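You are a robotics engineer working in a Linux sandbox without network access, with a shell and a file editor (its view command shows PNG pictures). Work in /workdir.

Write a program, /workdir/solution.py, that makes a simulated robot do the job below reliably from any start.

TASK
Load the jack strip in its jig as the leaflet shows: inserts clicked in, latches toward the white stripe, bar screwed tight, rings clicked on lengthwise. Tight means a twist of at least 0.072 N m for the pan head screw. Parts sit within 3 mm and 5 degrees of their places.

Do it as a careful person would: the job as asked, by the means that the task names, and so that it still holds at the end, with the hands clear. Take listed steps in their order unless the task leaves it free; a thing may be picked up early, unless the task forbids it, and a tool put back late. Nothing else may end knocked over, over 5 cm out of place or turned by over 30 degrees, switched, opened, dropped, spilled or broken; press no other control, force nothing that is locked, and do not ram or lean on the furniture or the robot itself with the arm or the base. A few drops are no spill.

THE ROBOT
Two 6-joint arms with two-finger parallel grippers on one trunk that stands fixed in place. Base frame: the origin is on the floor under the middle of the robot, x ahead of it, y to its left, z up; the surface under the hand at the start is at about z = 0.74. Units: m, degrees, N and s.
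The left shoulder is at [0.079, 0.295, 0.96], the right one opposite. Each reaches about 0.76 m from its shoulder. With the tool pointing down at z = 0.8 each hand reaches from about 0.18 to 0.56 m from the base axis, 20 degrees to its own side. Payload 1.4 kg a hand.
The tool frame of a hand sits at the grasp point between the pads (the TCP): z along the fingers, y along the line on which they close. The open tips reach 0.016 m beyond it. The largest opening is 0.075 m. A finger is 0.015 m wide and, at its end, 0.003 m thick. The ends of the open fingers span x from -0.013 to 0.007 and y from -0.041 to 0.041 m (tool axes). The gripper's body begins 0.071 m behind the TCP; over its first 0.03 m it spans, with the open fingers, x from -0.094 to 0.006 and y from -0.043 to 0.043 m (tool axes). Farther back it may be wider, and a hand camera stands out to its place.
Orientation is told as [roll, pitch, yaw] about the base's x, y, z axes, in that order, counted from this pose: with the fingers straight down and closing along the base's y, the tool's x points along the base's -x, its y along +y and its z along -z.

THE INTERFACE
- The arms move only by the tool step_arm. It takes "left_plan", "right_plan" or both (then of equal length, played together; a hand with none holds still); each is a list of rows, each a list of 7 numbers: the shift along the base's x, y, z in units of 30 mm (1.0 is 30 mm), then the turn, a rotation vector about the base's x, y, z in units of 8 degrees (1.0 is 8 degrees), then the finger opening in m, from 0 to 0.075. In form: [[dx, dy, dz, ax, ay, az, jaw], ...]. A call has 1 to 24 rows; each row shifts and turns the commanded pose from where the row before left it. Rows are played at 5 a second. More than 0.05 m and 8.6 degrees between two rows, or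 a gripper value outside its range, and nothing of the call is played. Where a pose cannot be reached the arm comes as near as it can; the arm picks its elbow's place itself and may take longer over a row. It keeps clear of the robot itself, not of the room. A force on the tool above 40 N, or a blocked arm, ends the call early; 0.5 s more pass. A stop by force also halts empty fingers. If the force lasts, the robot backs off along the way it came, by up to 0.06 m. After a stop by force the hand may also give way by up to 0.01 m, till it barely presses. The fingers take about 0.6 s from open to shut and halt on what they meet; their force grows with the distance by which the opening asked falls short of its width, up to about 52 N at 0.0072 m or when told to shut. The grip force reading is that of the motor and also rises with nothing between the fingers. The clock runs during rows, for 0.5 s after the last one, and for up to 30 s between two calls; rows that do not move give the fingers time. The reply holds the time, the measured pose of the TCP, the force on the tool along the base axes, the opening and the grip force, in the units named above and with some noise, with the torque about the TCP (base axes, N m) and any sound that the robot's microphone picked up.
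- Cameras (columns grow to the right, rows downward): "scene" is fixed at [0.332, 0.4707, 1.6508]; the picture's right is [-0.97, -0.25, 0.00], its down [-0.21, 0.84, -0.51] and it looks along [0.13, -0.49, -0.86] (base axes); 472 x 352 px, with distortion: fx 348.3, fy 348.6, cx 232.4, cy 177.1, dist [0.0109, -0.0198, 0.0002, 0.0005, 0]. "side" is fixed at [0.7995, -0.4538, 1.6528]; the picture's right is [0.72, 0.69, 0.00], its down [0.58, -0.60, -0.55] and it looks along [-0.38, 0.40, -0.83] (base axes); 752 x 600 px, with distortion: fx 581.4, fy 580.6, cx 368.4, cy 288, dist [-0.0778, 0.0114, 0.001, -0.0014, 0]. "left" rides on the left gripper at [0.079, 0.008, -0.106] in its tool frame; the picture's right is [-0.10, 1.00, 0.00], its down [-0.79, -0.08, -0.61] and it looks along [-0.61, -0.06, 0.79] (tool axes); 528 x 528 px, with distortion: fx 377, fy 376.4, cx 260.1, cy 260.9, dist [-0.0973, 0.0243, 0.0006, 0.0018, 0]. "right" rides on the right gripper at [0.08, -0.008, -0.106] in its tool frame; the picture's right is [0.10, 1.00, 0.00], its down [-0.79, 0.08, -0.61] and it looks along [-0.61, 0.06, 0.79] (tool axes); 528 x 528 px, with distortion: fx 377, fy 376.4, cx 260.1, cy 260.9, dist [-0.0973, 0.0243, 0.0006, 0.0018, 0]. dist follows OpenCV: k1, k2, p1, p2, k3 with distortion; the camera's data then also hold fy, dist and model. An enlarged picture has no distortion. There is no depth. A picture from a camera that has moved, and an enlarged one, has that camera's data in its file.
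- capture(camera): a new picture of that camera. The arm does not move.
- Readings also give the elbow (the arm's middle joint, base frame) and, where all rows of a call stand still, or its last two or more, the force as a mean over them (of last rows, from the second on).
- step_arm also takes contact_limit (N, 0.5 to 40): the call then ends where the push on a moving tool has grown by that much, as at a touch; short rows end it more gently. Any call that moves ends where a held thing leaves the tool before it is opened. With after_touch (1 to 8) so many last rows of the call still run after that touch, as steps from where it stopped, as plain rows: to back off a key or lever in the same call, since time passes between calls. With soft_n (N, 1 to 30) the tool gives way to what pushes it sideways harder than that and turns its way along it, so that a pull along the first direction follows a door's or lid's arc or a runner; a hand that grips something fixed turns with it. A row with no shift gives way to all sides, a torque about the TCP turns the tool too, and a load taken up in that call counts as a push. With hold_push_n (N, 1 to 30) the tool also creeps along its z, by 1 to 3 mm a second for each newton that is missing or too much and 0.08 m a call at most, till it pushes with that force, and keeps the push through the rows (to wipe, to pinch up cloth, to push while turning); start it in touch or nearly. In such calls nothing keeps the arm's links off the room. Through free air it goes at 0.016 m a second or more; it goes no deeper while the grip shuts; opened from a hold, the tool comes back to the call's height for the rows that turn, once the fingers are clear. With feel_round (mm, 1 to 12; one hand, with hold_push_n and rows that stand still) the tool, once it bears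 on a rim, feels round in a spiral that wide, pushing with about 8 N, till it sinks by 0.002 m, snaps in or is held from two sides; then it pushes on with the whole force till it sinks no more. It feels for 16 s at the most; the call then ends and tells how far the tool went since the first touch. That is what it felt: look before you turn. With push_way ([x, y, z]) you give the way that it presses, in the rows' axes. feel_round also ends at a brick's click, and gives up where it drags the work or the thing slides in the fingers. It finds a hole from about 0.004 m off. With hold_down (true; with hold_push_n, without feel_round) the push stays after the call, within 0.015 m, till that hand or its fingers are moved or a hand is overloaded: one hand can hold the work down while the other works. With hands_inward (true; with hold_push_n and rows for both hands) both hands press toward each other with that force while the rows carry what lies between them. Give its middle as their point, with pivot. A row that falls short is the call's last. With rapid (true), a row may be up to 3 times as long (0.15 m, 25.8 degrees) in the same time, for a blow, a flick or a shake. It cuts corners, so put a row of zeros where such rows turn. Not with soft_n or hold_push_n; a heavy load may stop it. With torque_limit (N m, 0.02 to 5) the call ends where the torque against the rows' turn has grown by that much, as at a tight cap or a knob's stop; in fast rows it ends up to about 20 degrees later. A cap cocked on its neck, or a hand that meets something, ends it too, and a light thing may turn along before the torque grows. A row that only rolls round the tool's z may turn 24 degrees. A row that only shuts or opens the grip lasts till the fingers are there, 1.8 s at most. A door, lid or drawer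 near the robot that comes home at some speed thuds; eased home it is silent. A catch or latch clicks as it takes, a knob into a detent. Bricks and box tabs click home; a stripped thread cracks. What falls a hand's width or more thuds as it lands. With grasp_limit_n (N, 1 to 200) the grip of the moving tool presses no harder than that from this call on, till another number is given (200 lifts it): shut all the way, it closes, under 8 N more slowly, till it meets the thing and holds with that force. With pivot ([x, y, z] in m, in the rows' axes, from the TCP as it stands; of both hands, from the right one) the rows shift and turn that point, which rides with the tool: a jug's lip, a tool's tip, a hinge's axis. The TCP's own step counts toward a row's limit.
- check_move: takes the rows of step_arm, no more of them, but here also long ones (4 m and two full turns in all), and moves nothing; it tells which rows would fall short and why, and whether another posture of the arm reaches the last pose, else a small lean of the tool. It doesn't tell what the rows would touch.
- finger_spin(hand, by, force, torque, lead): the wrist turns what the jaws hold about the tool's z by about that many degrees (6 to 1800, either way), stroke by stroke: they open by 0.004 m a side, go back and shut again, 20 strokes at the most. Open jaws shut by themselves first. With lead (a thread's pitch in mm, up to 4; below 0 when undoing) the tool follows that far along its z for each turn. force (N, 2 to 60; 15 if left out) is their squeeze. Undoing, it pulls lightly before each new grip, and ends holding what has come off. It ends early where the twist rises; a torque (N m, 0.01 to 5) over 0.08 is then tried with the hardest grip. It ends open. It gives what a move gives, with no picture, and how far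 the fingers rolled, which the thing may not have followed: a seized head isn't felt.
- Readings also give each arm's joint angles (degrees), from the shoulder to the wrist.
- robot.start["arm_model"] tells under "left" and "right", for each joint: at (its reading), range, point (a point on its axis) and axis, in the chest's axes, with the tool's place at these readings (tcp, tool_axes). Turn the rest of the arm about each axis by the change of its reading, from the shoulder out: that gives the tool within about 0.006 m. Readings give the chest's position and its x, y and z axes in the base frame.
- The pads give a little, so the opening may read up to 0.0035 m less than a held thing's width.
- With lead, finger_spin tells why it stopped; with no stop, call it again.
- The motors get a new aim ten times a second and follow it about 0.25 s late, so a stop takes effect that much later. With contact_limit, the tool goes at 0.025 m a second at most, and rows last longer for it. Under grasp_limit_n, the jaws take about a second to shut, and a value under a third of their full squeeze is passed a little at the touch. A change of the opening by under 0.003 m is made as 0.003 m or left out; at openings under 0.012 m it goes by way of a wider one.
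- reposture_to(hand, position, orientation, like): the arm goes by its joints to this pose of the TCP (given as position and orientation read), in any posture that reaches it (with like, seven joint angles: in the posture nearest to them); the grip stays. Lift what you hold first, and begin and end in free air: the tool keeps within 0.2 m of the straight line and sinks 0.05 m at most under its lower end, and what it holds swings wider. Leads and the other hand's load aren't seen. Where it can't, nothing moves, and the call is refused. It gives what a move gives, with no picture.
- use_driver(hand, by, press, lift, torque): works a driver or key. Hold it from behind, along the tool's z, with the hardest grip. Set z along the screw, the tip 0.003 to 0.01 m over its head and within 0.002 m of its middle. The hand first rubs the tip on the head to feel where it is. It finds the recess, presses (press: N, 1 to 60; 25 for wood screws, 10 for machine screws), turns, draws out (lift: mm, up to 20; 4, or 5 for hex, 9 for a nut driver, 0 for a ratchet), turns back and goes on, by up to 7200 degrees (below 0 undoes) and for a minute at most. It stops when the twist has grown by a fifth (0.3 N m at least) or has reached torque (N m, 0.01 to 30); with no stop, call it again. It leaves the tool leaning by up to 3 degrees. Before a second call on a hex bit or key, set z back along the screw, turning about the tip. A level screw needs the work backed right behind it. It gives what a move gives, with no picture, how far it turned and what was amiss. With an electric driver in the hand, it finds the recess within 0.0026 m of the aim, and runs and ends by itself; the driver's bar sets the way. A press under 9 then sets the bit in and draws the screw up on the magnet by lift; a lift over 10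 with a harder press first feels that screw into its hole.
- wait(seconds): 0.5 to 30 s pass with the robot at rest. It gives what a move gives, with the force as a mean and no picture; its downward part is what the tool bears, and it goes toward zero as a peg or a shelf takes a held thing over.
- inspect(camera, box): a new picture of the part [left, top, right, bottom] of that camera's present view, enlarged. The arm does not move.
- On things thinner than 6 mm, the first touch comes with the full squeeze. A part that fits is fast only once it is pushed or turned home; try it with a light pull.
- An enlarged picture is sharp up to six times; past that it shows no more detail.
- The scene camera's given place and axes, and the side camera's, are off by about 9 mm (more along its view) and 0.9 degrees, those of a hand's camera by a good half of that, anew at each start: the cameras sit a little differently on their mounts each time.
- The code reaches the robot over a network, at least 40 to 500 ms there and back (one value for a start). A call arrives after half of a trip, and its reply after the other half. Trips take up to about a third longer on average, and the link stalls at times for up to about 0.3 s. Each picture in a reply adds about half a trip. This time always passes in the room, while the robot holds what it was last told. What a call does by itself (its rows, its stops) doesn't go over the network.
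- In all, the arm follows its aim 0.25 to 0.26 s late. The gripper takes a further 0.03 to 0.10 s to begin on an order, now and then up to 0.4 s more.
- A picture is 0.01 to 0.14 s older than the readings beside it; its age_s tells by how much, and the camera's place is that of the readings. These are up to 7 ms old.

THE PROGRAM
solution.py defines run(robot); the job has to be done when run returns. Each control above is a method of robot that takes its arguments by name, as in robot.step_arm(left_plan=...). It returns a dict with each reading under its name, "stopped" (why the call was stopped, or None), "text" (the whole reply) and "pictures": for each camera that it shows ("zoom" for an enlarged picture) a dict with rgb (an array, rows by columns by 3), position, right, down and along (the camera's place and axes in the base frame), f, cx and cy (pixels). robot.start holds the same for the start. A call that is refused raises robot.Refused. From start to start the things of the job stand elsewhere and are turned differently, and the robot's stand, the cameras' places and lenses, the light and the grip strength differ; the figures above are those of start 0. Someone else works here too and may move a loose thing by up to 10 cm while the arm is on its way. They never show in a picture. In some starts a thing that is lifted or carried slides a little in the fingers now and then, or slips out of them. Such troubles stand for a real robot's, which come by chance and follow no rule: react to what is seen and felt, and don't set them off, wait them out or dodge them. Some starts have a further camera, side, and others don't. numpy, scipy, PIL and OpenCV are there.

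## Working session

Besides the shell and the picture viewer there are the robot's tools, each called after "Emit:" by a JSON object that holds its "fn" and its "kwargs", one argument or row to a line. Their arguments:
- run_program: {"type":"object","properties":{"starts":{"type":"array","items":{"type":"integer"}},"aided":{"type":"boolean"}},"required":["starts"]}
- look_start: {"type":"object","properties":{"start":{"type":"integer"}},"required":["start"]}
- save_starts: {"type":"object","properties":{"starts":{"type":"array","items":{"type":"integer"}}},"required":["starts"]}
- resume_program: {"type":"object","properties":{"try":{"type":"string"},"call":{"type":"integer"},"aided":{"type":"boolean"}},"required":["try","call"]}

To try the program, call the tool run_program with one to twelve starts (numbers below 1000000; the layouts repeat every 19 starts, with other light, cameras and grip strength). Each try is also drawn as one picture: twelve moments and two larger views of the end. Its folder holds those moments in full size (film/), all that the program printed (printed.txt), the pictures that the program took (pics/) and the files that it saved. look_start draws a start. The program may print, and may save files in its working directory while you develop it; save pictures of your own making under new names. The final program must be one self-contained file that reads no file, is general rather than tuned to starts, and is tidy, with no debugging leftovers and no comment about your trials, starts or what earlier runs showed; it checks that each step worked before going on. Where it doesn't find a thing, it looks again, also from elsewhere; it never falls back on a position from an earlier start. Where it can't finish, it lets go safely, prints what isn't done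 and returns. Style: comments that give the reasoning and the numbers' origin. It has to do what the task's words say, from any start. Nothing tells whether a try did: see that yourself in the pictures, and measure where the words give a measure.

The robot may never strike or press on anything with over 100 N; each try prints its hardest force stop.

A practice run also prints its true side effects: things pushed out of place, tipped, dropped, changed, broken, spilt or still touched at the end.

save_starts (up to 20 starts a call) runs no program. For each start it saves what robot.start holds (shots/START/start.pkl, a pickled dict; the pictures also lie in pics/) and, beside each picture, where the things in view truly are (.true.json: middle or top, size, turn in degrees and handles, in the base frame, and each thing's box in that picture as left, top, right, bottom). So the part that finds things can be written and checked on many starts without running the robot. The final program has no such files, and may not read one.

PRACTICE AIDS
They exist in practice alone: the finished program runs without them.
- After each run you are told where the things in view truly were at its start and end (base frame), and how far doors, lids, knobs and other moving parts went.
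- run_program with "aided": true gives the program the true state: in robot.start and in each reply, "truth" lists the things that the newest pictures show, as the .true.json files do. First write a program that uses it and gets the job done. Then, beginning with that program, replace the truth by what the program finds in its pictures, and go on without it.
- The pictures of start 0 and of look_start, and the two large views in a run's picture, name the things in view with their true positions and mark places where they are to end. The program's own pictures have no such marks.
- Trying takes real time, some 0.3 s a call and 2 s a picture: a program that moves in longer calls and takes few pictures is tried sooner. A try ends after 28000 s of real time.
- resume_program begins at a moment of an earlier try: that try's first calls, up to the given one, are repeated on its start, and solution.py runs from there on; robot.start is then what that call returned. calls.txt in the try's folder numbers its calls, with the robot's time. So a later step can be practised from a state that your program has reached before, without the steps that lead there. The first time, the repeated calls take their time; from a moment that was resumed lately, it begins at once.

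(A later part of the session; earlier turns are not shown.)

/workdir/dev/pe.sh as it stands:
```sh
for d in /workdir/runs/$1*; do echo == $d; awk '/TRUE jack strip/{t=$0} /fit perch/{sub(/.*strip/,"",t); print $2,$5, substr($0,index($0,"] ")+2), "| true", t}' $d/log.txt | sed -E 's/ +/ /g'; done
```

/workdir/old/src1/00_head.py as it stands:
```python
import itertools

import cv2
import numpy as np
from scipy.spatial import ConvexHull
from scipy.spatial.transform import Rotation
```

```bash
cd /workdir && for s in 96 15 2 7 10 13 4 18; do echo "=== $s"; grep -E "DO |ROLL|TROUBLE|TRUE cable|SLID|RELEASED|force on the tool|blocked" runs/041_start$s/log.txt | sed -E 's/(ROLL \[[^]]*\]).*/\1/' | awk '/TRUE/{l=$0;next}/ROLL|RELEASED/{print $0, " <-", substr(l,38);next}/SLID 0/{next}{print}' | cut -c1-230; done
```

```text
=== 96
 189.8 c93 DO D 3
 195.4 c96 TROUBLE dropped on purpose
 224.9 c116 ROLL [0.57 0.39 0.37 0.3 ]  <- 0.518, 0.205, 0.746] 5.00 0
 243.9 c127 DO D 5
 249.5 c130 TROUBLE dropped on purpose
 279.1 c150 ROLL [0.55 0.37 0.36 0.3 ]  <- [0.515, 0.207, 0.746] 7.00 0
 279.1 c150 DO F
 351.3 c181 TROUBLE lie
 377.9 c200 ROLL [0.39 0.46 0.54 0.52]  <- [0.32, -0.021, 0.746] 89.00 179
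 456.7 c232   mv r 3 [-184.5   -0.4  -10.9] lag [-0.9 -1.4 10.2 -0.4  0.2 -0.4] F [2.4 4.9 2.7] T [-0.01, 0.05, 0.04] jaw 24.80 2.30  stopped in row 1 (right hand): the force on the tool passed its limit at 41 N (the readings are 
 480.7 c246 ROLL [0.57 0.43 0.38 0.35]  <- [0.32, 0.02, 0.746] -91.00 0
 480.7 c246 DO S
 555.3 c281 TROUBLE lie
 581.9 c300 ROLL [0.32 0.4  0.36 0.54]  <- [0.323, 0.027, 0.748] 91.00 90
 676.9 c346 ROLL [0.56 0.44 0.39 0.43]  <- [0.32, -0.023, 0.746] -90.00 0
 695.7 c357 DO D 9
 702.0 c360 TROUBLE dropped on purpose
 728.4 c379 ROLL [0.56 0.42 0.38 0.4 ]  <- [0.318, -0.021, 0.746] -89.00 0
 786.1 c421 RELEASED bar [ 0.    0.57  0.52  0.01 -0.    0.08]  <- [0.506, 0.0, 0.81] -90.00 0
=== 15
 235.3 c93 DO D 10
 243.7 c96 TROUBLE dropped on purpose
 278.6 c115 ROLL [0.5  0.33 0.34 0.26]  <- 0.568, 0.169, 0.746] -27.00 0
 304.4 c126 DO D 3
 311.1 c129 TROUBLE dropped on purpose
 344.2 c148 ROLL [0.5  0.32 0.35 0.28]  <- [0.568, 0.174, 0.746] -27.00 0
 344.2 c148 DO F
 383.0 c162 TROUBLE it slipped out of the fingers
 444.6 c188 ROLL [0.5  0.34 0.35 0.3 ]  <- [0.565, 0.175, 0.746] -27.00 0
 444.6 c188 DO S
 522.6 c219 TROUBLE lie
 555.5 c238 ROLL [0.31 0.4  0.36 0.56]  <- [0.328, -0.023, 0.748] 90.00 90
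 582.6 c247 SLID 30
 676.5 c290 ROLL [0.59 0.44 0.38 0.42]  <- [0.326, -0.028, 0.746] -91.00 0
 700.3 c301 DO D 6
 707.5 c304 TROUBLE dropped on purpose
 739.9 c323 ROLL [0.58 0.42 0.38 0.4 ]  <- [0.317, -0.026, 0.746] -86.00 0
 832.3 c377 RELEASED bar [ 0.01 -0.18  0.19 -0.11  0.   -0.06]  <- [0.505, 0.0, 0.81] -90.00 0
=== 2
 217.4 c97 DO D 4
 223.5 c100 TROUBLE dropped on purpose
 255.6 c119 ROLL [0.55 0.4  0.36 0.39]  <- 0.517, 0.196, 0.766] 16.00 0
 277.4 c130 DO D 9
 284.5 c133 TROUBLE dropped on purpose
 323.7 c155 ROLL [0.55 0.46 0.39 0.42]  <- [0.517, 0.2, 0.746] 14.00 0
 323.7 c155 DO F
 399.6 c185 TROUBLE lie
 437.9 c207 ROLL [0.4  0.46 0.53 0.52]  <- [0.358, 0.017, 0.746] 90.00 180
 537.8 c251 ROLL [0.55 0.44 0.39 0.42]  <- [0.358, 0.018, 0.746] -90.00 0
 537.8 c251 DO S
 551.5 c256 TROUBLE it is no longer where it was seen
 582.0 c275 ROLL [0.56 0.45 0.39 0.43]  <- [0.422, 0.043, 0.746] -92.00 0
 604.5 c287 DO D 3
 610.4 c290 TROUBLE dropped on purpose
 640.0 c309 ROLL [0.56 0.44 0.39 0.44]  <- [0.42, 0.042, 0.746] -93.00 0
 721.1 c366 RELEASED bar [ 0.01 -0.46  0.65  0.05 -0.   -0.02]  <- [0.505, 0.0, 0.81] -90.00 0
=== 7
 202.5 c92 DO D 9
 209.0 c95 TROUBLE dropped on purpose
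 243.5 c117 ROLL [0.49 0.4  0.32 0.35]  <- 0.516, 0.225, 0.746] -7.00 0
 256.2 c122 TROUBLE it is no longer where it was seen
 286.2 c142 ROLL [0.48 0.39 0.31 0.38]  <- [0.472, 0.201, 0.746] -7.00 0
 305.1 c153 DO D 7
 311.5 c156 TROUBLE dropped on purpose
 340.3 c176 ROLL [0.48 0.4  0.31 0.38]  <- [0.471, 0.199, 0.746] -7.00 0
 340.3 c176 DO F
 411.5 c207 TROUBLE lie
 446.1 c229 ROLL [0.37 0.43 0.5  0.48]  <- [0.325, 0.017, 0.746] 89.00 180
 537.5 c271 ROLL [0.52 0.4  0.35 0.34]  <- [0.325, 0.014, 0.746] -91.00 0
 537.5 c271 DO S
 601.9 c302 TROUBLE lie
 636.8 c324 ROLL [0.28 0.36 0.33 0.49]  <- [0.326, 0.017, 0.748] 89.00 90
 714.1 c366 ROLL [0.57 0.46 0.39 0.41]  <- [0.325, -0.022, 0.746] -91.00 0
 733.2 c377 DO D 12
 740.4 c380 TROUBLE dropped on purpose
 787.9 c405 ROLL [0.56 0.44 0.39 0.41]  <- [0.364, -0.003, 0.746] -91.00 0
 856.0 c456 RELEASED bar [-0.02 -0.05  0.15 -0.05 -0.   -0.06]  <- [0.505, -0.001, 0.81] -90.00 0
=== 10
 196.4 c94 DO D 7
 202.6 c97 TROUBLE dropped on purpose
 232.2 c117 ROLL [0.55 0.34 0.34 0.32]  <- 0.561, 0.214, 0.746] 2.00 0
 250.6 c128 DO D 3
 255.9 c131 TROUBLE dropped on purpose
 285.6 c151 ROLL [0.54 0.36 0.34 0.28]  <- [0.56, 0.216, 0.746] 2.00 0
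 285.6 c151 DO F
 357.2 c181 TROUBLE lie
 384.2 c200 ROLL [0.38 0.44 0.5  0.49]  <- [0.33, -0.016, 0.746] 89.00 180
 487.2 c245 ROLL [0.51 0.4  0.34 0.34]  <- [0.331, 0.027, 0.746] -91.00 0
 487.2 c245 DO S
 551.4 c276 TROUBLE lie
 586.2 c298 ROLL [0.28 0.33 0.23 0.47]  <- [0.33, 0.024, 0.748] 90.00 90
 599.1 c304 SLID 10
 662.8 c339 ROLL [0.54 0.41 0.35 0.4 ]  <- [0.33, -0.015, 0.746] -91.00 0
 681.5 c350 DO D 17
 689.5 c353 TROUBLE dropped on purpose
 725.6 c375 ROLL [0.5  0.36 0.34 0.3 ]  <- [0.421, 0.012, 0.746] -91.00 0
 795.3 c419 RELEASED bar [ 0.01 -0.17  0.37 -0.04 -0.   -0.04]  <- [0.505, -0.001, 0.81] -90.00 0
=== 13
 211.7 c95 DO D 7
 218.7 c98 TROUBLE dropped on purpose
 250.5 c117 ROLL [0.55 0.44 0.36 0.43]  <- 0.518, 0.197, 0.746] 12.00 0
 272.1 c128 DO D 10
 279.4 c131 TROUBLE dropped on purpose
 316.1 c152 ROLL [0.56 0.45 0.38 0.43]  <- [0.52, 0.194, 0.746] 10.00 0
 316.1 c152 DO F
 392.2 c182 TROUBLE lie
 430.1 c204 ROLL [0.38 0.48 0.53 0.54]  <- [0.35, 0.036, 0.747] 89.00 179
 530.8 c247 ROLL [0.55 0.45 0.38 0.42]  <- [0.349, 0.031, 0.746] -90.00 0
 530.8 c247 DO S
 610.6 c281 TROUBLE lie
 639.6 c300 ROLL [0.3  0.39 0.36 0.53]  <- [0.35, 0.031, 0.748] 90.00 90
 720.4 c340 ROLL [0.55 0.44 0.38 0.42]  <- [0.35, -0.006, 0.746] -90.00 0
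 741.7 c351 DO D 5
 747.9 c354 TROUBLE dropped on purpose
 777.2 c373 ROLL [0.54 0.43 0.37 0.41]  <- [0.351, -0.005, 0.746] -91.00 0
 836.1 c408 RELEASED bar [ 0.03  0.38  0.81 -0.05 -0.    0.02]  <- [0.505, 0.0, 0.81] -90.00 0
=== 4
 220.1 c99 DO D 10
 227.3 c102 TROUBLE dropped on purpose
 263.0 c123 ROLL [0.5  0.37 0.33 0.38]  <- [0.534, 0.186, 0.746] -22.00 0
 284.3 c135 DO D 6
 290.7 c138 TROUBLE dropped on purpose
 321.1 c157 ROLL [0.5  0.4  0.33 0.38]  <- [0.532, 0.186, 0.746] -22.00 0
 321.1 c157 DO F
 397.6 c187 TROUBLE lie
 426.4 c206 ROLL [0.37 0.42 0.49 0.48]  <- [0.331, -0.024, 0.746] 89.00 180
 535.5 c252 ROLL [0.54 0.43 0.37 0.41]  <- [0.331, 0.02, 0.746] -91.00 0
 535.5 c252 DO S
 603.6 c283 TROUBLE lie
 641.2 c305 ROLL [0.31 0.39 0.35 0.51]  <- [0.333, 0.021, 0.748] 90.00 90
 654.8 c311 SLID 10
 721.4 c345 ROLL [0.53 0.4  0.36 0.33]  <- [0.332, -0.019, 0.746] -91.00 0
 742.2 c356 DO D 12
 749.7 c359 TROUBLE dropped on purpose
 800.0 c384 ROLL [0.52 0.39 0.35 0.3 ]  <- [0.365, -0.005, 0.746] -91.00 0
 862.0 c423 RELEASED bar [0.03 0.61 0.85 0.05 0.   0.01]  <- [0.506, -0.001, 0.81] -90.00 0
=== 18
 203.9 c91 DO D 5
 209.7 c94 TROUBLE dropped on purpose
 240.0 c114 ROLL [0.5  0.43 0.31 0.4 ]  <- 0.49, 0.231, 0.746] -6.00 0
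 259.9 c125 DO D 11
 266.9 c128 TROUBLE dropped on purpose
 301.5 c149 ROLL [0.52 0.43 0.33 0.39]  <- [0.5, 0.202, 0.746] -15.00 0
 301.5 c149 DO F
 373.4 c179 TROUBLE lie
 409.1 c201 ROLL [0.37 0.46 0.52 0.51]  <- [0.338, 0.01, 0.746] 89.00 179
 504.6 c245 ROLL [0.54 0.43 0.37 0.4 ]  <- [0.333, 0.009, 0.746] -90.00 0
 504.6 c245 DO S
 581.7 c281 TROUBLE lie
 609.4 c300 ROLL [0.3  0.37 0.35 0.52]  <- [0.335, 0.012, 0.748] 90.00 90
 706.4 c346 ROLL [0.54 0.41 0.36 0.41]  <- [0.335, -0.031, 0.746] -89.00 0
 736.9 c360 DO D 4
 742.5 c363 TROUBLE dropped on purpose
 777.7 c385 ROLL [0.54 0.42 0.36 0.38]  <- [0.335, -0.033, 0.746] -89.00 0
 852.8 c435 RELEASED bar [0.   0.6  0.01 0.15 0.   0.05]  <- [0.504, 0.0, 0.81] -90.00 0
```

```bash
cd /workdir && ls && ls old && wc -l src/* && cat src/00_head.py
```

```text
build.py
dev
e.py
ed.py
mont.py
old
pics
runs
shots
solution.py
src
start0
tr.py
final_030.py
final_035.py
src1
src10
src11
src12_tip
src2
src3
src4
src5
src6
src7
src8
src9
    24 src/00_head.py
    34 src/05_dev.py
    74 src/10_geometry.py
   132 src/20_shapes.py
   180 src/30_parts.py
   214 src/40_vision.py
    44 src/45_colours.py
   259 src/50_arm.py
    86 src/60_ground.py
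   344 src/70_bench.py
   117 src/80_plans.py
   415 src/85_hands.py
   493 src/90_job.py
    19 src/95_run.py
  2435 total
"""Loads the jack strip as its leaflet shows: ten inserts, the bar, two screws, two rings.

The holes forgive about a millimetre, while the arms' readings are off by several. So everything is
measured by the hand cameras, by fitting the edges of each part's shape to enlarged pictures:

1. Each arm is calibrated on its own fingers and on the strip.
2. Both cameras sweep the bench for the parts and for what is in the way.
3. For each part a hand and a grip are chosen; a part that lies badly is set down and gripped anew.
4. The part is lined up over its place in pictures that show both, lowered, and pushed till it clicks.
   The screws are turned by the fingers till they resist and their heads no longer follow.

Each step is checked by sight, sound or grip, and is tried again if it did not work.
"""

import contextlib
import copy
import itertools

import cv2
import numpy as np
from scipy.optimize import least_squares
from scipy.spatial import ConvexHull
from scipy.spatial.transform import Rotation
```

```bash
cd /workdir && cat build.py && awk 'length>120 {print FILENAME": "FNR": "length}' src/*.py
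```

```text
import sys,glob
# build.py [final | dev/eN.py]
a=sys.argv[1] if len(sys.argv)>1 else ''
t=''.join(open(f).read() for f in sorted(glob.glob('/workdir/src/*.py')))
if a=='final': t=''.join(l for l in t.splitlines(True) if not l.rstrip().endswith('#DEV'))
elif a: t+=open(a).read()
compile(t,'solution.py','exec');open('/workdir/solution.py','w').write(t);print(t.count('\n'),'lines')
## run 030: FINAL build of old/src9 (= old/final_030.py), starts 71-82: 11/12 (76 failed on left screw). Start numbers used 0-82.
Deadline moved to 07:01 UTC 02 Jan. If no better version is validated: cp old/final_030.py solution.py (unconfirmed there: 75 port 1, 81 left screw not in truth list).
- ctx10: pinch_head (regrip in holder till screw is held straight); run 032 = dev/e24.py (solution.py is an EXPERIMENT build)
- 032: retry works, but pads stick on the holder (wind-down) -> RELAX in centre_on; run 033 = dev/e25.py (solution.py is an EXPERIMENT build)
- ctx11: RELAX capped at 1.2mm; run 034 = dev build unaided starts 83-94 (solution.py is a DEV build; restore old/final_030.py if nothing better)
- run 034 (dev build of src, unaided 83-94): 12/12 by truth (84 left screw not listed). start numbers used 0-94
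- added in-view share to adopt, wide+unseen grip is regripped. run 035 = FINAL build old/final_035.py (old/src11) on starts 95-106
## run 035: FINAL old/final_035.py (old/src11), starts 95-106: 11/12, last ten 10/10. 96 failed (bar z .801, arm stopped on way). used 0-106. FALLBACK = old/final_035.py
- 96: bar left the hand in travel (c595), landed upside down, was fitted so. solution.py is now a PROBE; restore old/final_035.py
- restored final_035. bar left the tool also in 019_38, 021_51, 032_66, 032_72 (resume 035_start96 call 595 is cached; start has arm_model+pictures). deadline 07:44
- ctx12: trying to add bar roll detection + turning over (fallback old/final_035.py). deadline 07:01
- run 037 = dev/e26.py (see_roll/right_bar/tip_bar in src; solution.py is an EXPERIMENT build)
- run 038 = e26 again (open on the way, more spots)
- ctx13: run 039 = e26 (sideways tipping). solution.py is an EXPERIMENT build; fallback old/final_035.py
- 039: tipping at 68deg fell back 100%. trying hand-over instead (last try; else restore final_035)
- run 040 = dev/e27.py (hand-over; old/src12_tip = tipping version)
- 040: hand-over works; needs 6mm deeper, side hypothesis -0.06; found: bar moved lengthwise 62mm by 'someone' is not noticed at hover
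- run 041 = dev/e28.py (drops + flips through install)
src/05_dev.py: 6: 135
src/05_dev.py: 11: 142
src/05_dev.py: 12: 280
src/05_dev.py: 15: 184
src/05_dev.py: 18: 152
src/05_dev.py: 19: 171
src/05_dev.py: 26: 157
src/05_dev.py: 29: 155
src/50_arm.py: 168: 180
src/70_bench.py: 342: 128
src/85_hands.py: 81: 138
src/85_hands.py: 98: 126
src/85_hands.py: 122: 134
src/85_hands.py: 134: 124
src/85_hands.py: 179: 186
src/85_hands.py: 196: 155
src/85_hands.py: 207: 134
src/85_hands.py: 222: 159
src/85_hands.py: 291: 214
src/90_job.py: 427: 139
```

```bash
cd /workdir && cp old/final_035.py solution.py && cat src/90_job.py
```

```text
# ---------------------------------------------------------------------------
# The job
# ---------------------------------------------------------------------------

RIM = (POCKET_FLOOR + 4) * MM           # the top of the pockets that take the bar's ends
AJAR = HEAD + 2 * SNUG                  # the opening between two grips on it
SEATED = (POCKET_FLOOR + BAR_TAB) * MM  # the underside of a screw's head once it bears on the bar


class Step:
    """One part to be put in: its kind, its frame when it is home, and how deep it goes into its hole."""

    def __init__(self, name, kind, seat, depth):
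        self.name, self.kind, self.seat, self.depth = name, kind, seat, depth * MM


def leaflet():
    steps = [Step(f"the {colour} insert in port {port + 1}", colour, shift(0, PORTS[port] * MM, -NOSE * MM), NOSE)
             for colour in INSERT_ORDER for port in range(10) if LOADING[port] == colour]
    steps.append(Step("the bar", "bar", shift(z=POCKET_FLOOR * MM), 4))
    ends = (("left", 1), ("right", -1))
    steps += [Step(f"the {end} screw", "screw", shift(0, s * POST * MM, THREAD * MM), SEATED / MM - THREAD)
              for end, s in ends]
    peg = (POCKET_FLOOR + BAR_HEIGHT - RING_PEG) * MM
    return steps + [Step(f"the {end} ring", "ring", shift(0, s * RING_HOLE * MM, peg) @ spin(Z, 90), RING_PEG)
                    for end, s in ends]


class Job(Hands):
    def install(self, step):
        """Does a step, and tries again where it goes wrong."""
        put_in = {"bar": self.lay_bar, "screw": self.start_screw}.get(step.kind, self.click_in)
        misses = 0
        for attempt in range(10):
            log('STEP', step.name, attempt)  #DEV
            try:
                if attempt:
                    self.recover(step)
                misses = misses + 1 if self.held else 0
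                thing = self.held or self.choose(step)
                if not thing:
                    break
                if attempt and step.kind == "bar" and not self.held:
                    self.right_bar(thing)
                post = shift(*step.seat[:2, 3])
                if not (step.kind == "screw" and thing.base is self.strip and self.started(thing, post)):
                    target = self.fetch(thing, step.seat, regrip=misses % 4 == 3)
                    put_in(self.busy, thing, target, step.depth)
                if step.kind == "screw":
                    self.tighten(thing, post)
                thing.done = True
                return
            except self.mishaps as trouble:
                print(f"{step.name}: {trouble}")
                log('TROUBLE', trouble)  #DEV
        raise Trouble(f"gave up on {step.name}")

    def recover(self, step):
        """Gets the hand clear and sees to the strip. If the hand is empty, something may have moved or fallen."""
        if self.busy:
            with contextlib.suppress(*self.mishaps):
                self.busy.grip(None, rest=2)
                self.check_grip(self.busy)
            if self.held:
                self.back_off(self.busy, self.busy.tool)
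            else:
                self.let_go(self.busy, SNUG)
        if not self.reseat_strip() and self.held:
            return self.see_knocked(self.busy)
        lost, self.lost = self.lost, None
        if not lost or lost.base not in (None, self.strip) or not self.find(step, self.circle(lost.middle)):
            self.survey()

    def choose(self, step):
        """Places are filled from the left, so the leftmost part of a kind has the shortest way."""
        for _ in range(5):
            loose = [thing for thing in self.things if thing.kind == step.kind and not thing.done]
            if loose:
                return max(loose, key=lambda thing: (thing.base is self.strip, thing.frame[1, 3]))
            if not self.find(step, self.sweep()):
                self.survey()
        print(f"no {step.kind} part is to be seen where a hand can take it")

    def find(self, step, stations):
        """Looks for a part that has strayed, passing over what no hand can grip, such as the holders' bolts."""
        for thing in self.search(step.kind, stations):
            if thing.kind == "bar" or np.isfinite(self.route(thing, step.seat).taking(thing.frame)[0]):
                return True
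            log('passed over')  #DEV
            self.things.remove(thing)
        return False

    def free_spot(self, ground):
        """The roomiest spot between the robot and the jig, where both hands reach."""
        spots = [(x, y, TABLE_IN_BASE) for x in (0.34, 0.3, 0.38) for y in (0, 0.04, -0.04, 0.08, -0.08)]
        return shift(*ground.roomiest(carry(self.arms[0].stand, spots))[0, :2])

    def stops(self, thing, ground):
        """Frames in which a thing can be set down on its way."""
        if thing.kind in ("ring", "screw") and lean(thing.frame) < 45:   # upright, they would only fall over
            return []
        rests = resting(thing.kind)[:None if lean(thing.frame) > 45 else 1]   # a hand turns it 90 degrees at a time
        yaws = (0,) if thing.kind == "bar" else range(0, 360, 30)
        spot = self.free_spot(ground)
        return [spot @ spin(Z, yaw) @ rest for yaw in yaws for rest in rests]

    def route(self, thing, seat):
        for arm in self.arms:   # what was right at the last posture would only mislead the plan
            arm.anchor()
        ground = self.ground(thing)
        return Route(self.arms, ground, thing.kind, seat, self.stops(thing, ground))

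    def laid_flat(self):
        """The frame in which the held thing can rest, with the tool at the origin and at yaw 0."""
        rests = [rest @ alike for rest in resting(self.held.kind) for alike in GRIPS[self.held.kind].alike]
        tool = min((rest @ inverse(self.hold) for rest in rests), key=lambda tool: tool[2, 2])
        if lean(tool) < 135:   # the hand can't lay it flat, so it is stood on its end
            tool = facing(0, 0)
        return spin(Z, -yaw_of(tool)) @ pose(tool[:3, :3]) @ self.hold

    def put_aside(self):
        """Frees the hand of what it holds."""
        if self.held:
            yaw = -90 * self.busy.outward if self.held.kind == "bar" else 0   # it has more room alongside the jig
            frame = self.free_spot(self.ground()) @ spin(Z, yaw) @ self.laid_flat()
            self.set_down(self.busy, grounded(frame, self.held.shape))

    def stand_down(self):
        """Puts down what is in the hand, and takes both hands clear."""
        with contextlib.suppress(*self.mishaps):
            self.put_aside()
        for arm in self.arms * 2:   # twice, in case a move is cut short
            try:
                self.park(arm)
            except self.mishaps:    # the fingers may be caught on something
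                with contextlib.suppress(*self.mishaps):
                    self.let_go(self.busy or arm, ROOMY)

    def fetch(self, thing, seat, regrip):
        """Gets a thing into a hand in a grip that can seat it. Returns the frame that it is to have there."""
        route = self.route(thing, seat)
        for _ in range(5):
            sound = self.held or self.pick(thing, route)
            cost, target, seated = route.leaving(self.busy, self.hold, self.width, regrip)
            if np.isinf(cost) or not sound:
                self.put_aside()
                self.lose(thing, "it has to be taken in another grip")
            if seated:
                return target
            self.set_down(self.busy, target)
            if regrip:   # it may not have gone in because it was the wrong way round
                thing.sure, regrip = 0.0, False
        raise Trouble("no grip will seat it")

    def release(self, arm, thing, target, spare):
        self.let_go(arm, spare)
        thing.frame, thing.base = target, self.strip

    def confirm(self, arm, thing):
        """Measures a thing that was let go on the strip, if need be from other sides too."""
        if not any(self.spot(viewer, thing) for viewer in itertools.chain([arm], self.circle(thing.middle))):
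            self.lose(thing, "it is not where it was let go")

    # --- inserts and rings

    def click_in(self, arm, thing, target, depth):
        def entered(miss):   # past the chamfer by more than pictures err
            return miss[2] < depth - 2.7 * MM

        self.offer(arm, target, depth)
        if not self.lower(arm, target, depth, entered):
            arm.rise(7 * MM, pace=2)
            arm.feel_in(28)
            if not arm.clicked and not entered(self.miss(arm, target)):
                raise Trouble("it missed its hole")
        self.push(arm, 6)
        self.release(arm, thing, target, SNUG)   # no trial pull: the strip would only come out of its jig
        if not arm.clicked:
            self.press_home(arm, thing)
        if not arm.clicked:
            self.confirm(arm, thing)
            log('RELEASED', thing.kind, gap(thing.frame, target) * U)  #DEV
            if gap(thing.frame, target)[2] > 0.4 * MM:   # short of its catch, a part stands about 1 mm high
                raise Trouble("it did not click")

    @staticmethod
    def push(arm, steps, steady=False):
        """Pushes down till something clicks. Each step adds about 5 N; a catch takes up to 25 N.
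        The arm bends aside under this load; steady steers against that."""
        relaxed, start = arm.aim, arm.tool
        for _ in range(steps):
            step = shift(*steady * gap(start, arm.tool)[:2], -5 * MM)
            if arm.clicked or not arm.move(step @ arm.aim, pace=2, rest=1):
                break
        # A hand that eased off all the way would lift the strip by the part that has just latched.
        arm.move(shift(z=min(gap(arm.tool, relaxed)[2] - MM, 0)) @ relaxed, pace=8)

    def press_home(self, arm, thing):
        """Presses on a thing's top with shut fingers: it may have jammed in their grip, or they met its neighbour."""
        log('PRESS')  #DEV
        top, rotation = carry(thing.frame, thing.shape.points[:, 2].max() * Z), arm.tool[:3, :3]
        # The more the hand leans, the nearer to the pads' lower edge they touch; from 15 degrees on, at that edge.
        touch = pose(rotation, top) @ shift(np.clip(27 * rotation[2, 0], -7, 7) * MM, 0, -PAD * MM)
        arm.correct(shift(z=10 * MM) @ touch, pace=5)
        arm.grip(0, rest=3)
        self.tie(arm, thing)
        arm.settle(shift(z=6 * MM) @ touch, 1.2)
        arm.rise(-6 * MM, pace=2)
        self.push(arm, 7, steady=True)   # a catch does not take a part that leans by 5 degrees
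        self.back_off(arm, touch)

    # --- the bar

    def right_bar(self, bar):
        """A bar that fell may lie on its side or its back. Passing it from hand to hand turns it over."""
        for _ in range(5):
            self.see_roll(bar)
            if lean(bar.frame) < 45:
                return
            for arm in self.arms:
                arm.anchor()
            self.pick(bar, Route(self.arms, self.ground(bar), "bar", grounded(bar.frame, bar.shape), []))
            self.pass_bar(self.busy, self.arms[self.busy is self.arms[0]], bar)
            self.put_aside()
        raise Trouble("it will not lie the right way up")

    def pass_bar(self, giver, taker, bar):
        """Each hand leans out to its own side by half the turn, with the bar pointing ahead between them.
        The wrists bend that far only at about the shoulders' height."""
        degrees, width = 45 if lean(bar.frame) < 135 else 90, 16 * MM
        frame = shift(-0.12, 0, 0.25) @ spin(X, -degrees * giver.outward) @ self.laid_flat()
        give, middle = frame @ inverse(self.hold), carry(frame, bar.shape.middle)
        place = shift(give[0, 3] + ABREAST * np.sign(middle[0] - give[0, 3]), *middle[1:])
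        # The fingers aim 13 mm deep, since each hand may be 4 mm short in a posture so far from its calibration.
        take = place @ spin(X, -degrees * taker.outward) @ facing(0, -10) @ shift(z=-8 * MM)
        back = shift(z=-2 * HOVER)
        log('PASS', giver.postures([give, give @ back])[1], taker.postures([take, take @ back])[1])  #DEV
        if not (giver.reaches([give, give @ back], 2) and taker.reaches([take, take @ back], 2)):
            return   # once it is laid down in front of the jig, it can be taken in a better grip
        self.travel(giver, give)
        giver.settle(give, 1.5)
        self.check_grip(giver)
        self.watcher = taker
        self.go(taker, take @ back, width + 2 * ROOMY)
        try:
            taker.settle(take @ back, 2)
            taker.correct(take, pace=8)
            taker.settle(take, 1.5)
            self.pinch(taker, take, width)
            self.hold, self.width = inverse(taker.tool) @ giver.tool @ self.hold, width
            self.busy, self.watcher = taker, giver
        finally:   # whichever hand does not keep the bar
            self.watcher.grip(width + 2 * ROOMY, rest=3)
            self.watcher.move(self.watcher.aim @ back, pace=8)
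        self.check_grip(taker)

    def lay_bar(self, arm, bar, target, depth):
        def down(miss):   # an end that lies on its pocket's rim or chamfer is 2.5 to 4 mm high
            return miss[2] + abs(miss[3]) * POST * MM < 1.5 * MM

        self.offer(arm, target, depth)
        if not self.lower(arm, target, depth, down):
            raise Trouble("it missed its pockets")
        arm.rise(-3 * MM, pace=2)
        self.release(arm, bar, target, ROOMY)
        fit = self.side_view(bar)
        if fit.score > FAINT:
            bar.frame = fit.frame
        else:
            self.vantage(arm, bar.middle, 0.26, 0)
            self.confirm(arm, bar)
        log('RELEASED', 'bar', gap(bar.frame, target) * U)  #DEV
        if not down(gap(bar.frame, target)):
            raise Trouble("an end is not down in its pocket")
        bar.frame = target

    # --- the screws

    def start_screw(self, arm, screw, target, depth):
        def entered(miss):
            return miss[2] < depth - 2.7 * MM and np.linalg.norm(miss[:2]) < 2 * MM

        self.offer(arm, target, depth)
        sag = gap(arm.aim, arm.tool)
        if self.lower(arm, target, depth, entered):
            arm.rise(-2 * MM, pace=2)
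        else:   # the fingers may have met the pocket's rim first; a tip inside the countersink then drops in
            tip = gap(arm.tool @ self.hold, target)
            if tip[2] > depth or np.linalg.norm(tip[:2]) > 1.5 * MM:
                raise Trouble("it missed its hole")
            arm.move(stepped(shift(z=-2 * MM) @ arm.tool, sag), pace=2)   # an arm under load jumps as it lets go
        self.release(arm, screw, target, ROOMY)

    def stands(self, arm, screw, post):
        """Tells whether a screw is seen to stand in its hole; its head is then within 1.3 mm of the post's middle."""
        upright = screw.frame = shift(z=min(screw.frame[2, 3], THREAD * MM)) @ post
        if self.spot(arm, screw) and np.linalg.norm(carry(inverse(post) @ screw.frame, HEAD_MIDDLE)[:2]) < 2.5 * MM:
            return True
        screw.frame = upright
        return False

    def started(self, screw, post):
        """Tells whether a screw that was let go is in its hole. If not, it finds how it has toppled on the bar."""
        if screw.frame[2, 3] < (THREAD - 2) * MM:   # it is two turns into its thread
            return True
        pictures = []
        for arm in self.circle(screw.middle):
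            if self.stands(arm, screw, post):
                return True
            pictures.append(self.close_up(arm, screw, 0.015))
        guesses = [shift(z=SEATED + 4 * MM) @ post @ spin(Z, yaw) @ spin(Y, degrees) @ shift(*-screw.shape.middle)
                   for yaw in range(0, 360, 15) for degrees in range(25, 101, 15)]
        score, screw.frame = common_fit(pictures, screw.shape, guesses, (8, 8, 2), self.others(screw))
        noted('toppled', pictures[0], 'screw', screw.frame, score, self.others(screw))  #DEV
        if score < GOOD:
            self.lose(screw, "it fell out of its hole")
        return False

    def stroke_yaws(self, post):
        """The arm and the yaws, clockwise, of the longest stroke that an upright hand can make over a post.
        The camera faces the strip's middle, so that the fingers' sloping backs stay clear of the bar."""
        yaws, strokes = np.sort(np.arange(25, 160, 5) * np.sign(post[1, 3]))[::-1], []
        for arm in self.arms:
            fine = [arm.reaches([over(post, yaw, RIM + rise) for rise in (0, 10 * MM)], 2) for yaw in yaws]
            strokes.append((arm, yaws[fine]))
        arm, yaws = max(strokes, key=lambda stroke: len(stroke[1]))
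        if len(yaws) < 4:
            raise Trouble("no hand can turn it")
        return arm, yaws

    @staticmethod
    def swing(arm, post, yaw, tips, dip=0, **options):
        """Turns the upright hand about a post. On its way it aims lower by dip."""
        yaws = np.degrees(eased(*np.radians([[yaw_of(arm.tool)], [yaw]]), 5))[:, 0]
        way = [over(post, between, tips - dip) for between in yaws] + [over(post, yaw, tips)]
        return arm.play(arm.postures(way)[0], pace=20, **options)

    def stroke(self, arm, post, yaws, tips, jaw, twist):
        """Turns the open hand back, pinches the head with the pads' ends at a height, turns it clockwise till
        it resists with a twist, and opens again. Returns "turned", "resisted", "empty" or "failed"."""
        if not self.swing(arm, post, yaws[0], tips + 2.5 * MM, jaw=AJAR):
            return "failed"
        start = over(post, yaws[0], tips)
        arm.settle(start, (2, 1.5, 0.6), 5)
        miss = gap(arm.tool, start)[:3]
        log('stroke', gap(arm.tool, start) * U, tips * 1e3)  #DEV
        if np.linalg.norm(miss) > 3.5 * MM:
            return "failed"
        smooth = arm.grip(jaw, rest=3)
        if arm.opening > HEAD - PAD_GIVE:   # it bears down a little, since a hand that wobbles up lifts the strip
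            smooth &= self.swing(arm, post, yaws[-1], tips + min(miss[2], 0), 2 * MM, torque_limit=twist)
        log('turned', gap(arm.tool, over(post, yaws[-1], tips)) * U)  #DEV
        gripped, resisted = arm.opening > HEAD - PAD_GIVE, "torque" in (arm.reply["stopped"] or "")
        smooth &= arm.grip(AJAR, rest=2)
        return "empty" if not gripped else "resisted" if resisted else "turned" if smooth else "failed"

    def measure_head(self, arm, screw, post, yaw):
        """Lifts the hand clear and measures how high the screw stands. Returns the sight of its cross."""
        clear = over(post, yaw, RIM + 14 * MM)
        way = gap(clear, arm.tool)
        if self.busy is arm and np.linalg.norm(way[:2]) < 20 * MM and lean(arm.tool) > 174:
            arm.correct(shift(z=way[2]) @ arm.tool, pace=5)
            self.swing(arm, post, yaw, RIM + 14 * MM, jaw=AJAR)
        else:
            self.travel(arm, clear, jaw=AJAR)
        arm.reset_aim()
        if not self.stands(arm, screw, post):
            if not self.started(screw, post):
                raise Trouble("it toppled")
            self.travel(arm, clear, jaw=AJAR)
            self.tie(arm, screw)
        cross = see_cross(self.close_up(arm, screw, 0.01), screw.frame)
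        screw.frame = shift(z=np.clip(screw.frame[2, 3], SEATED - SCREW_SHANK * MM, THREAD * MM)) @ post
        log('NECK', screw.frame[2, 3] * 1e3 + SCREW_SHANK)  #DEV
        return cross

    def tighten(self, screw, post):
        """The leaflet shows no tool, and the fingers can twist a head with about 0.16 N m before they slip."""
        arm, yaws = self.stroke_yaws(post)
        turned, result = 0, None
        crosses = []   # how the head looked after each of the latest strokes, as long as they all met resistance
        for _ in range(45):
            cross = self.measure_head(arm, screw, post, crosswise(yaws))
            neck = screw.frame[2, 3] + SCREW_SHANK * MM
            if result == "resisted":
                crosses.append(cross)
            if len(crosses) == 3:
                # Friction can stop a stroke too, but then the head has gone along by 20 degrees or more.
                log('CROSS', *map(turn_between, crosses, crosses[1:]))  #DEV
                seated = neck < SEATED + 1.8 * MM and max(map(turn_between, crosses, crosses[1:])) < 12
                if not self.reseat_strip() and seated:
                    return
                result, crosses = None, crosses[1:]
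                continue
            tips = max(neck - MM, RIM + 0.6 * MM)
            arm.correct(over(post, crosswise(yaws), tips + 3 * MM), pace=4)
            for _ in range(5):
                # The grip is gentle till the thread has caught. Tight is 0.072 N m; the third twist adds a margin.
                result = self.stroke(arm, post, yaws, tips, HEAD - 5 * MM if turned < 360 and not crosses else 0,
                                     0.09 if len(crosses) < 2 else 0.12)
                log('RESULT', result)  #DEV
                if result != "turned":
                    break
                turned, crosses = turned + yaws[0] - yaws[-1], []
            if result in ("empty", "failed"):
                self.back_off(arm, arm.tool)
                self.reseat_strip()
            if turned > 4000:   # 4.8 mm of thread at a pitch of 0.8 mm take 2160 degrees
                break
        raise Trouble("it does not get tight")

    # --- the strip

    def see_strip(self):
        """The strip's frame in its jig: down in the nest, or on the nest's rim with one end, one side or both."""
        arm, home, up = self.busy or self.arms[0], np.eye(4), shift(z=NEST / 2 * MM)
        perches = [home, up @ up] + [up @ pose(turn(s * NEST / lever * axis))
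                                     for axis, lever in ((X, 240), (Y, 44)) for s in (-1, 1)]
        mounted = [thing for thing in self.things if thing.base is self.strip]
        loaded, others = Shape(SHAPES["plate"].pieces + pieces_of(mounted, home)), self.others(self.strip, *mounted)
        self.travel(arm, side_on(arm, home[:3, 3]))
        picture = self.tie(arm, self.strip, -0.06)
        jig = best_fit(picture, SHAPES["jig"], [home], picture.span(home[:3, 3], 8 * MM), spread(4, 0.3),
                       others + [(loaded, home)]).frame
        fit = max((Fit(picture, loaded, jig @ perch, spread((2, 2, 0.3), (0.1, 1, 1)), others + [(SHAPES["jig"], jig)],
                       (16, 8, 4)) for perch in perches), key=lambda fit: fit.score)
        noted('perch', picture, 'plate', fit.frame, fit.score, mounted + others, inside=str(gap(inverse(jig) @ fit.frame, home) * U))  #DEV
        return inverse(jig) @ fit.frame if fit.score > 0.3 else home

    def reseat_strip(self):
        """A hand that catches on the loose strip may lift it out of its nest. Tells whether it had to be put back."""
        for attempt in range(5):
            strip = self.see_strip()
            strays = [(post, gap(strip @ post, post)) for post in (shift(y=POST * MM), shift(y=-POST * MM))]
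            raised = [(post, stray) for post, stray in strays if stray[2] > NEST / 3 * MM]
            if not raised:
                return attempt > 0
            self.put_aside()
            for post, stray in raised:
                log('RESEAT', post[1, 3], stray * U)  #DEV
                self.shove_in(post, abs(stray[1]))
        raise Trouble("the strip will not go back into its jig")

    def shove_in(self, post, overhang):
        """Shoves a raised end of the strip inward and then to both sides: it drops in as it passes the nest.
        A grip would not do, as it would lever the other end out."""
        def visit(tips, *places):
            for across, outward in places:
                frame = shift(across * MM, outward * MM * np.sign(post[1, 3])) @ over(post, crosswise(yaws), tips)
                arm.settle(frame, (1, 1, 0.7), 3)

        arm, yaws = self.stroke_yaws(post)
        far = 32 + overhang / MM   # the fingers' fronts meet the post when the tool is 18 mm from its middle
        self.travel(arm, shift(y=far * MM * np.sign(post[1, 3])) @ over(post, crosswise(yaws), RIM + 15 * MM), jaw=0)
        visit(RIM - 6 * MM, (0, far), (0, 12), (0, 31))
        # The sides are shoved from just over the nest's rim, so as to miss the strip once it is down.
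        arm.rise(-RIM - MM, pace=4)
        tips = arm.tool[2, 3] + (2.5 - PAD) * MM
        log('rim at', arm.tool[2, 3] * 1e3 - PAD)  #DEV
        astride = (52 + 16 * abs(arm.tool[1, 1])) / abs(arm.tool[0, 1]) * MM   # 4 mm off each side, also at a slant
        arm.rise(9 * MM, pace=4)
        for jaw, places in ((astride + 12 * MM, [(0, 4)]), (astride, [(8, 4), (-8, 4), (0, 4)])):
            arm.grip(jaw, rest=3)
            visit(tips, *places)
        self.back_off(arm, arm.tool)


def see_cross(picture, screw):
    """How the brightness changes, degree by degree, round the far wall of a head's recess: a cone with four slots."""
    top = carry(screw, (SCREW_SHANK + SCREW_HEAD) * MM * Z)
    sight = top - picture.eye
    radii, angles = np.meshgrid(np.linspace(2, 2.6, 4), np.arctan2(sight[1], sight[0]) + np.radians(np.arange(-90, 91)))
    wall = top + np.dstack([radii * np.cos(angles), radii * np.sin(angles), 0.9 * (radii - RECESS)]) * MM
    return np.diff(cv2.GaussianBlur(picture.sample(picture.pixels(wall))[..., 0], (0, 0), 2).mean(1))


def turn_between(before, after):
    """The degrees between two sights of a cross, which looks the same every quarter turn."""
    likeness = np.correlate(before, after, "full")
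    degrees = np.bincount((np.arange(len(likeness)) - len(before) + 1) % 90, likeness).argmax()
    return min(degrees, 90 - degrees)


def crosswise(yaws):
    """The yaw at which the jaws close most nearly across the strip."""
    return yaws[abs(abs(yaws) - 90).argmin()]


def over(post, yaw, tips):
    """The frame of an upright hand whose pads end at a height over a post."""
    return shift(z=tips + PAD * MM) @ post @ facing(yaw, 0)
```

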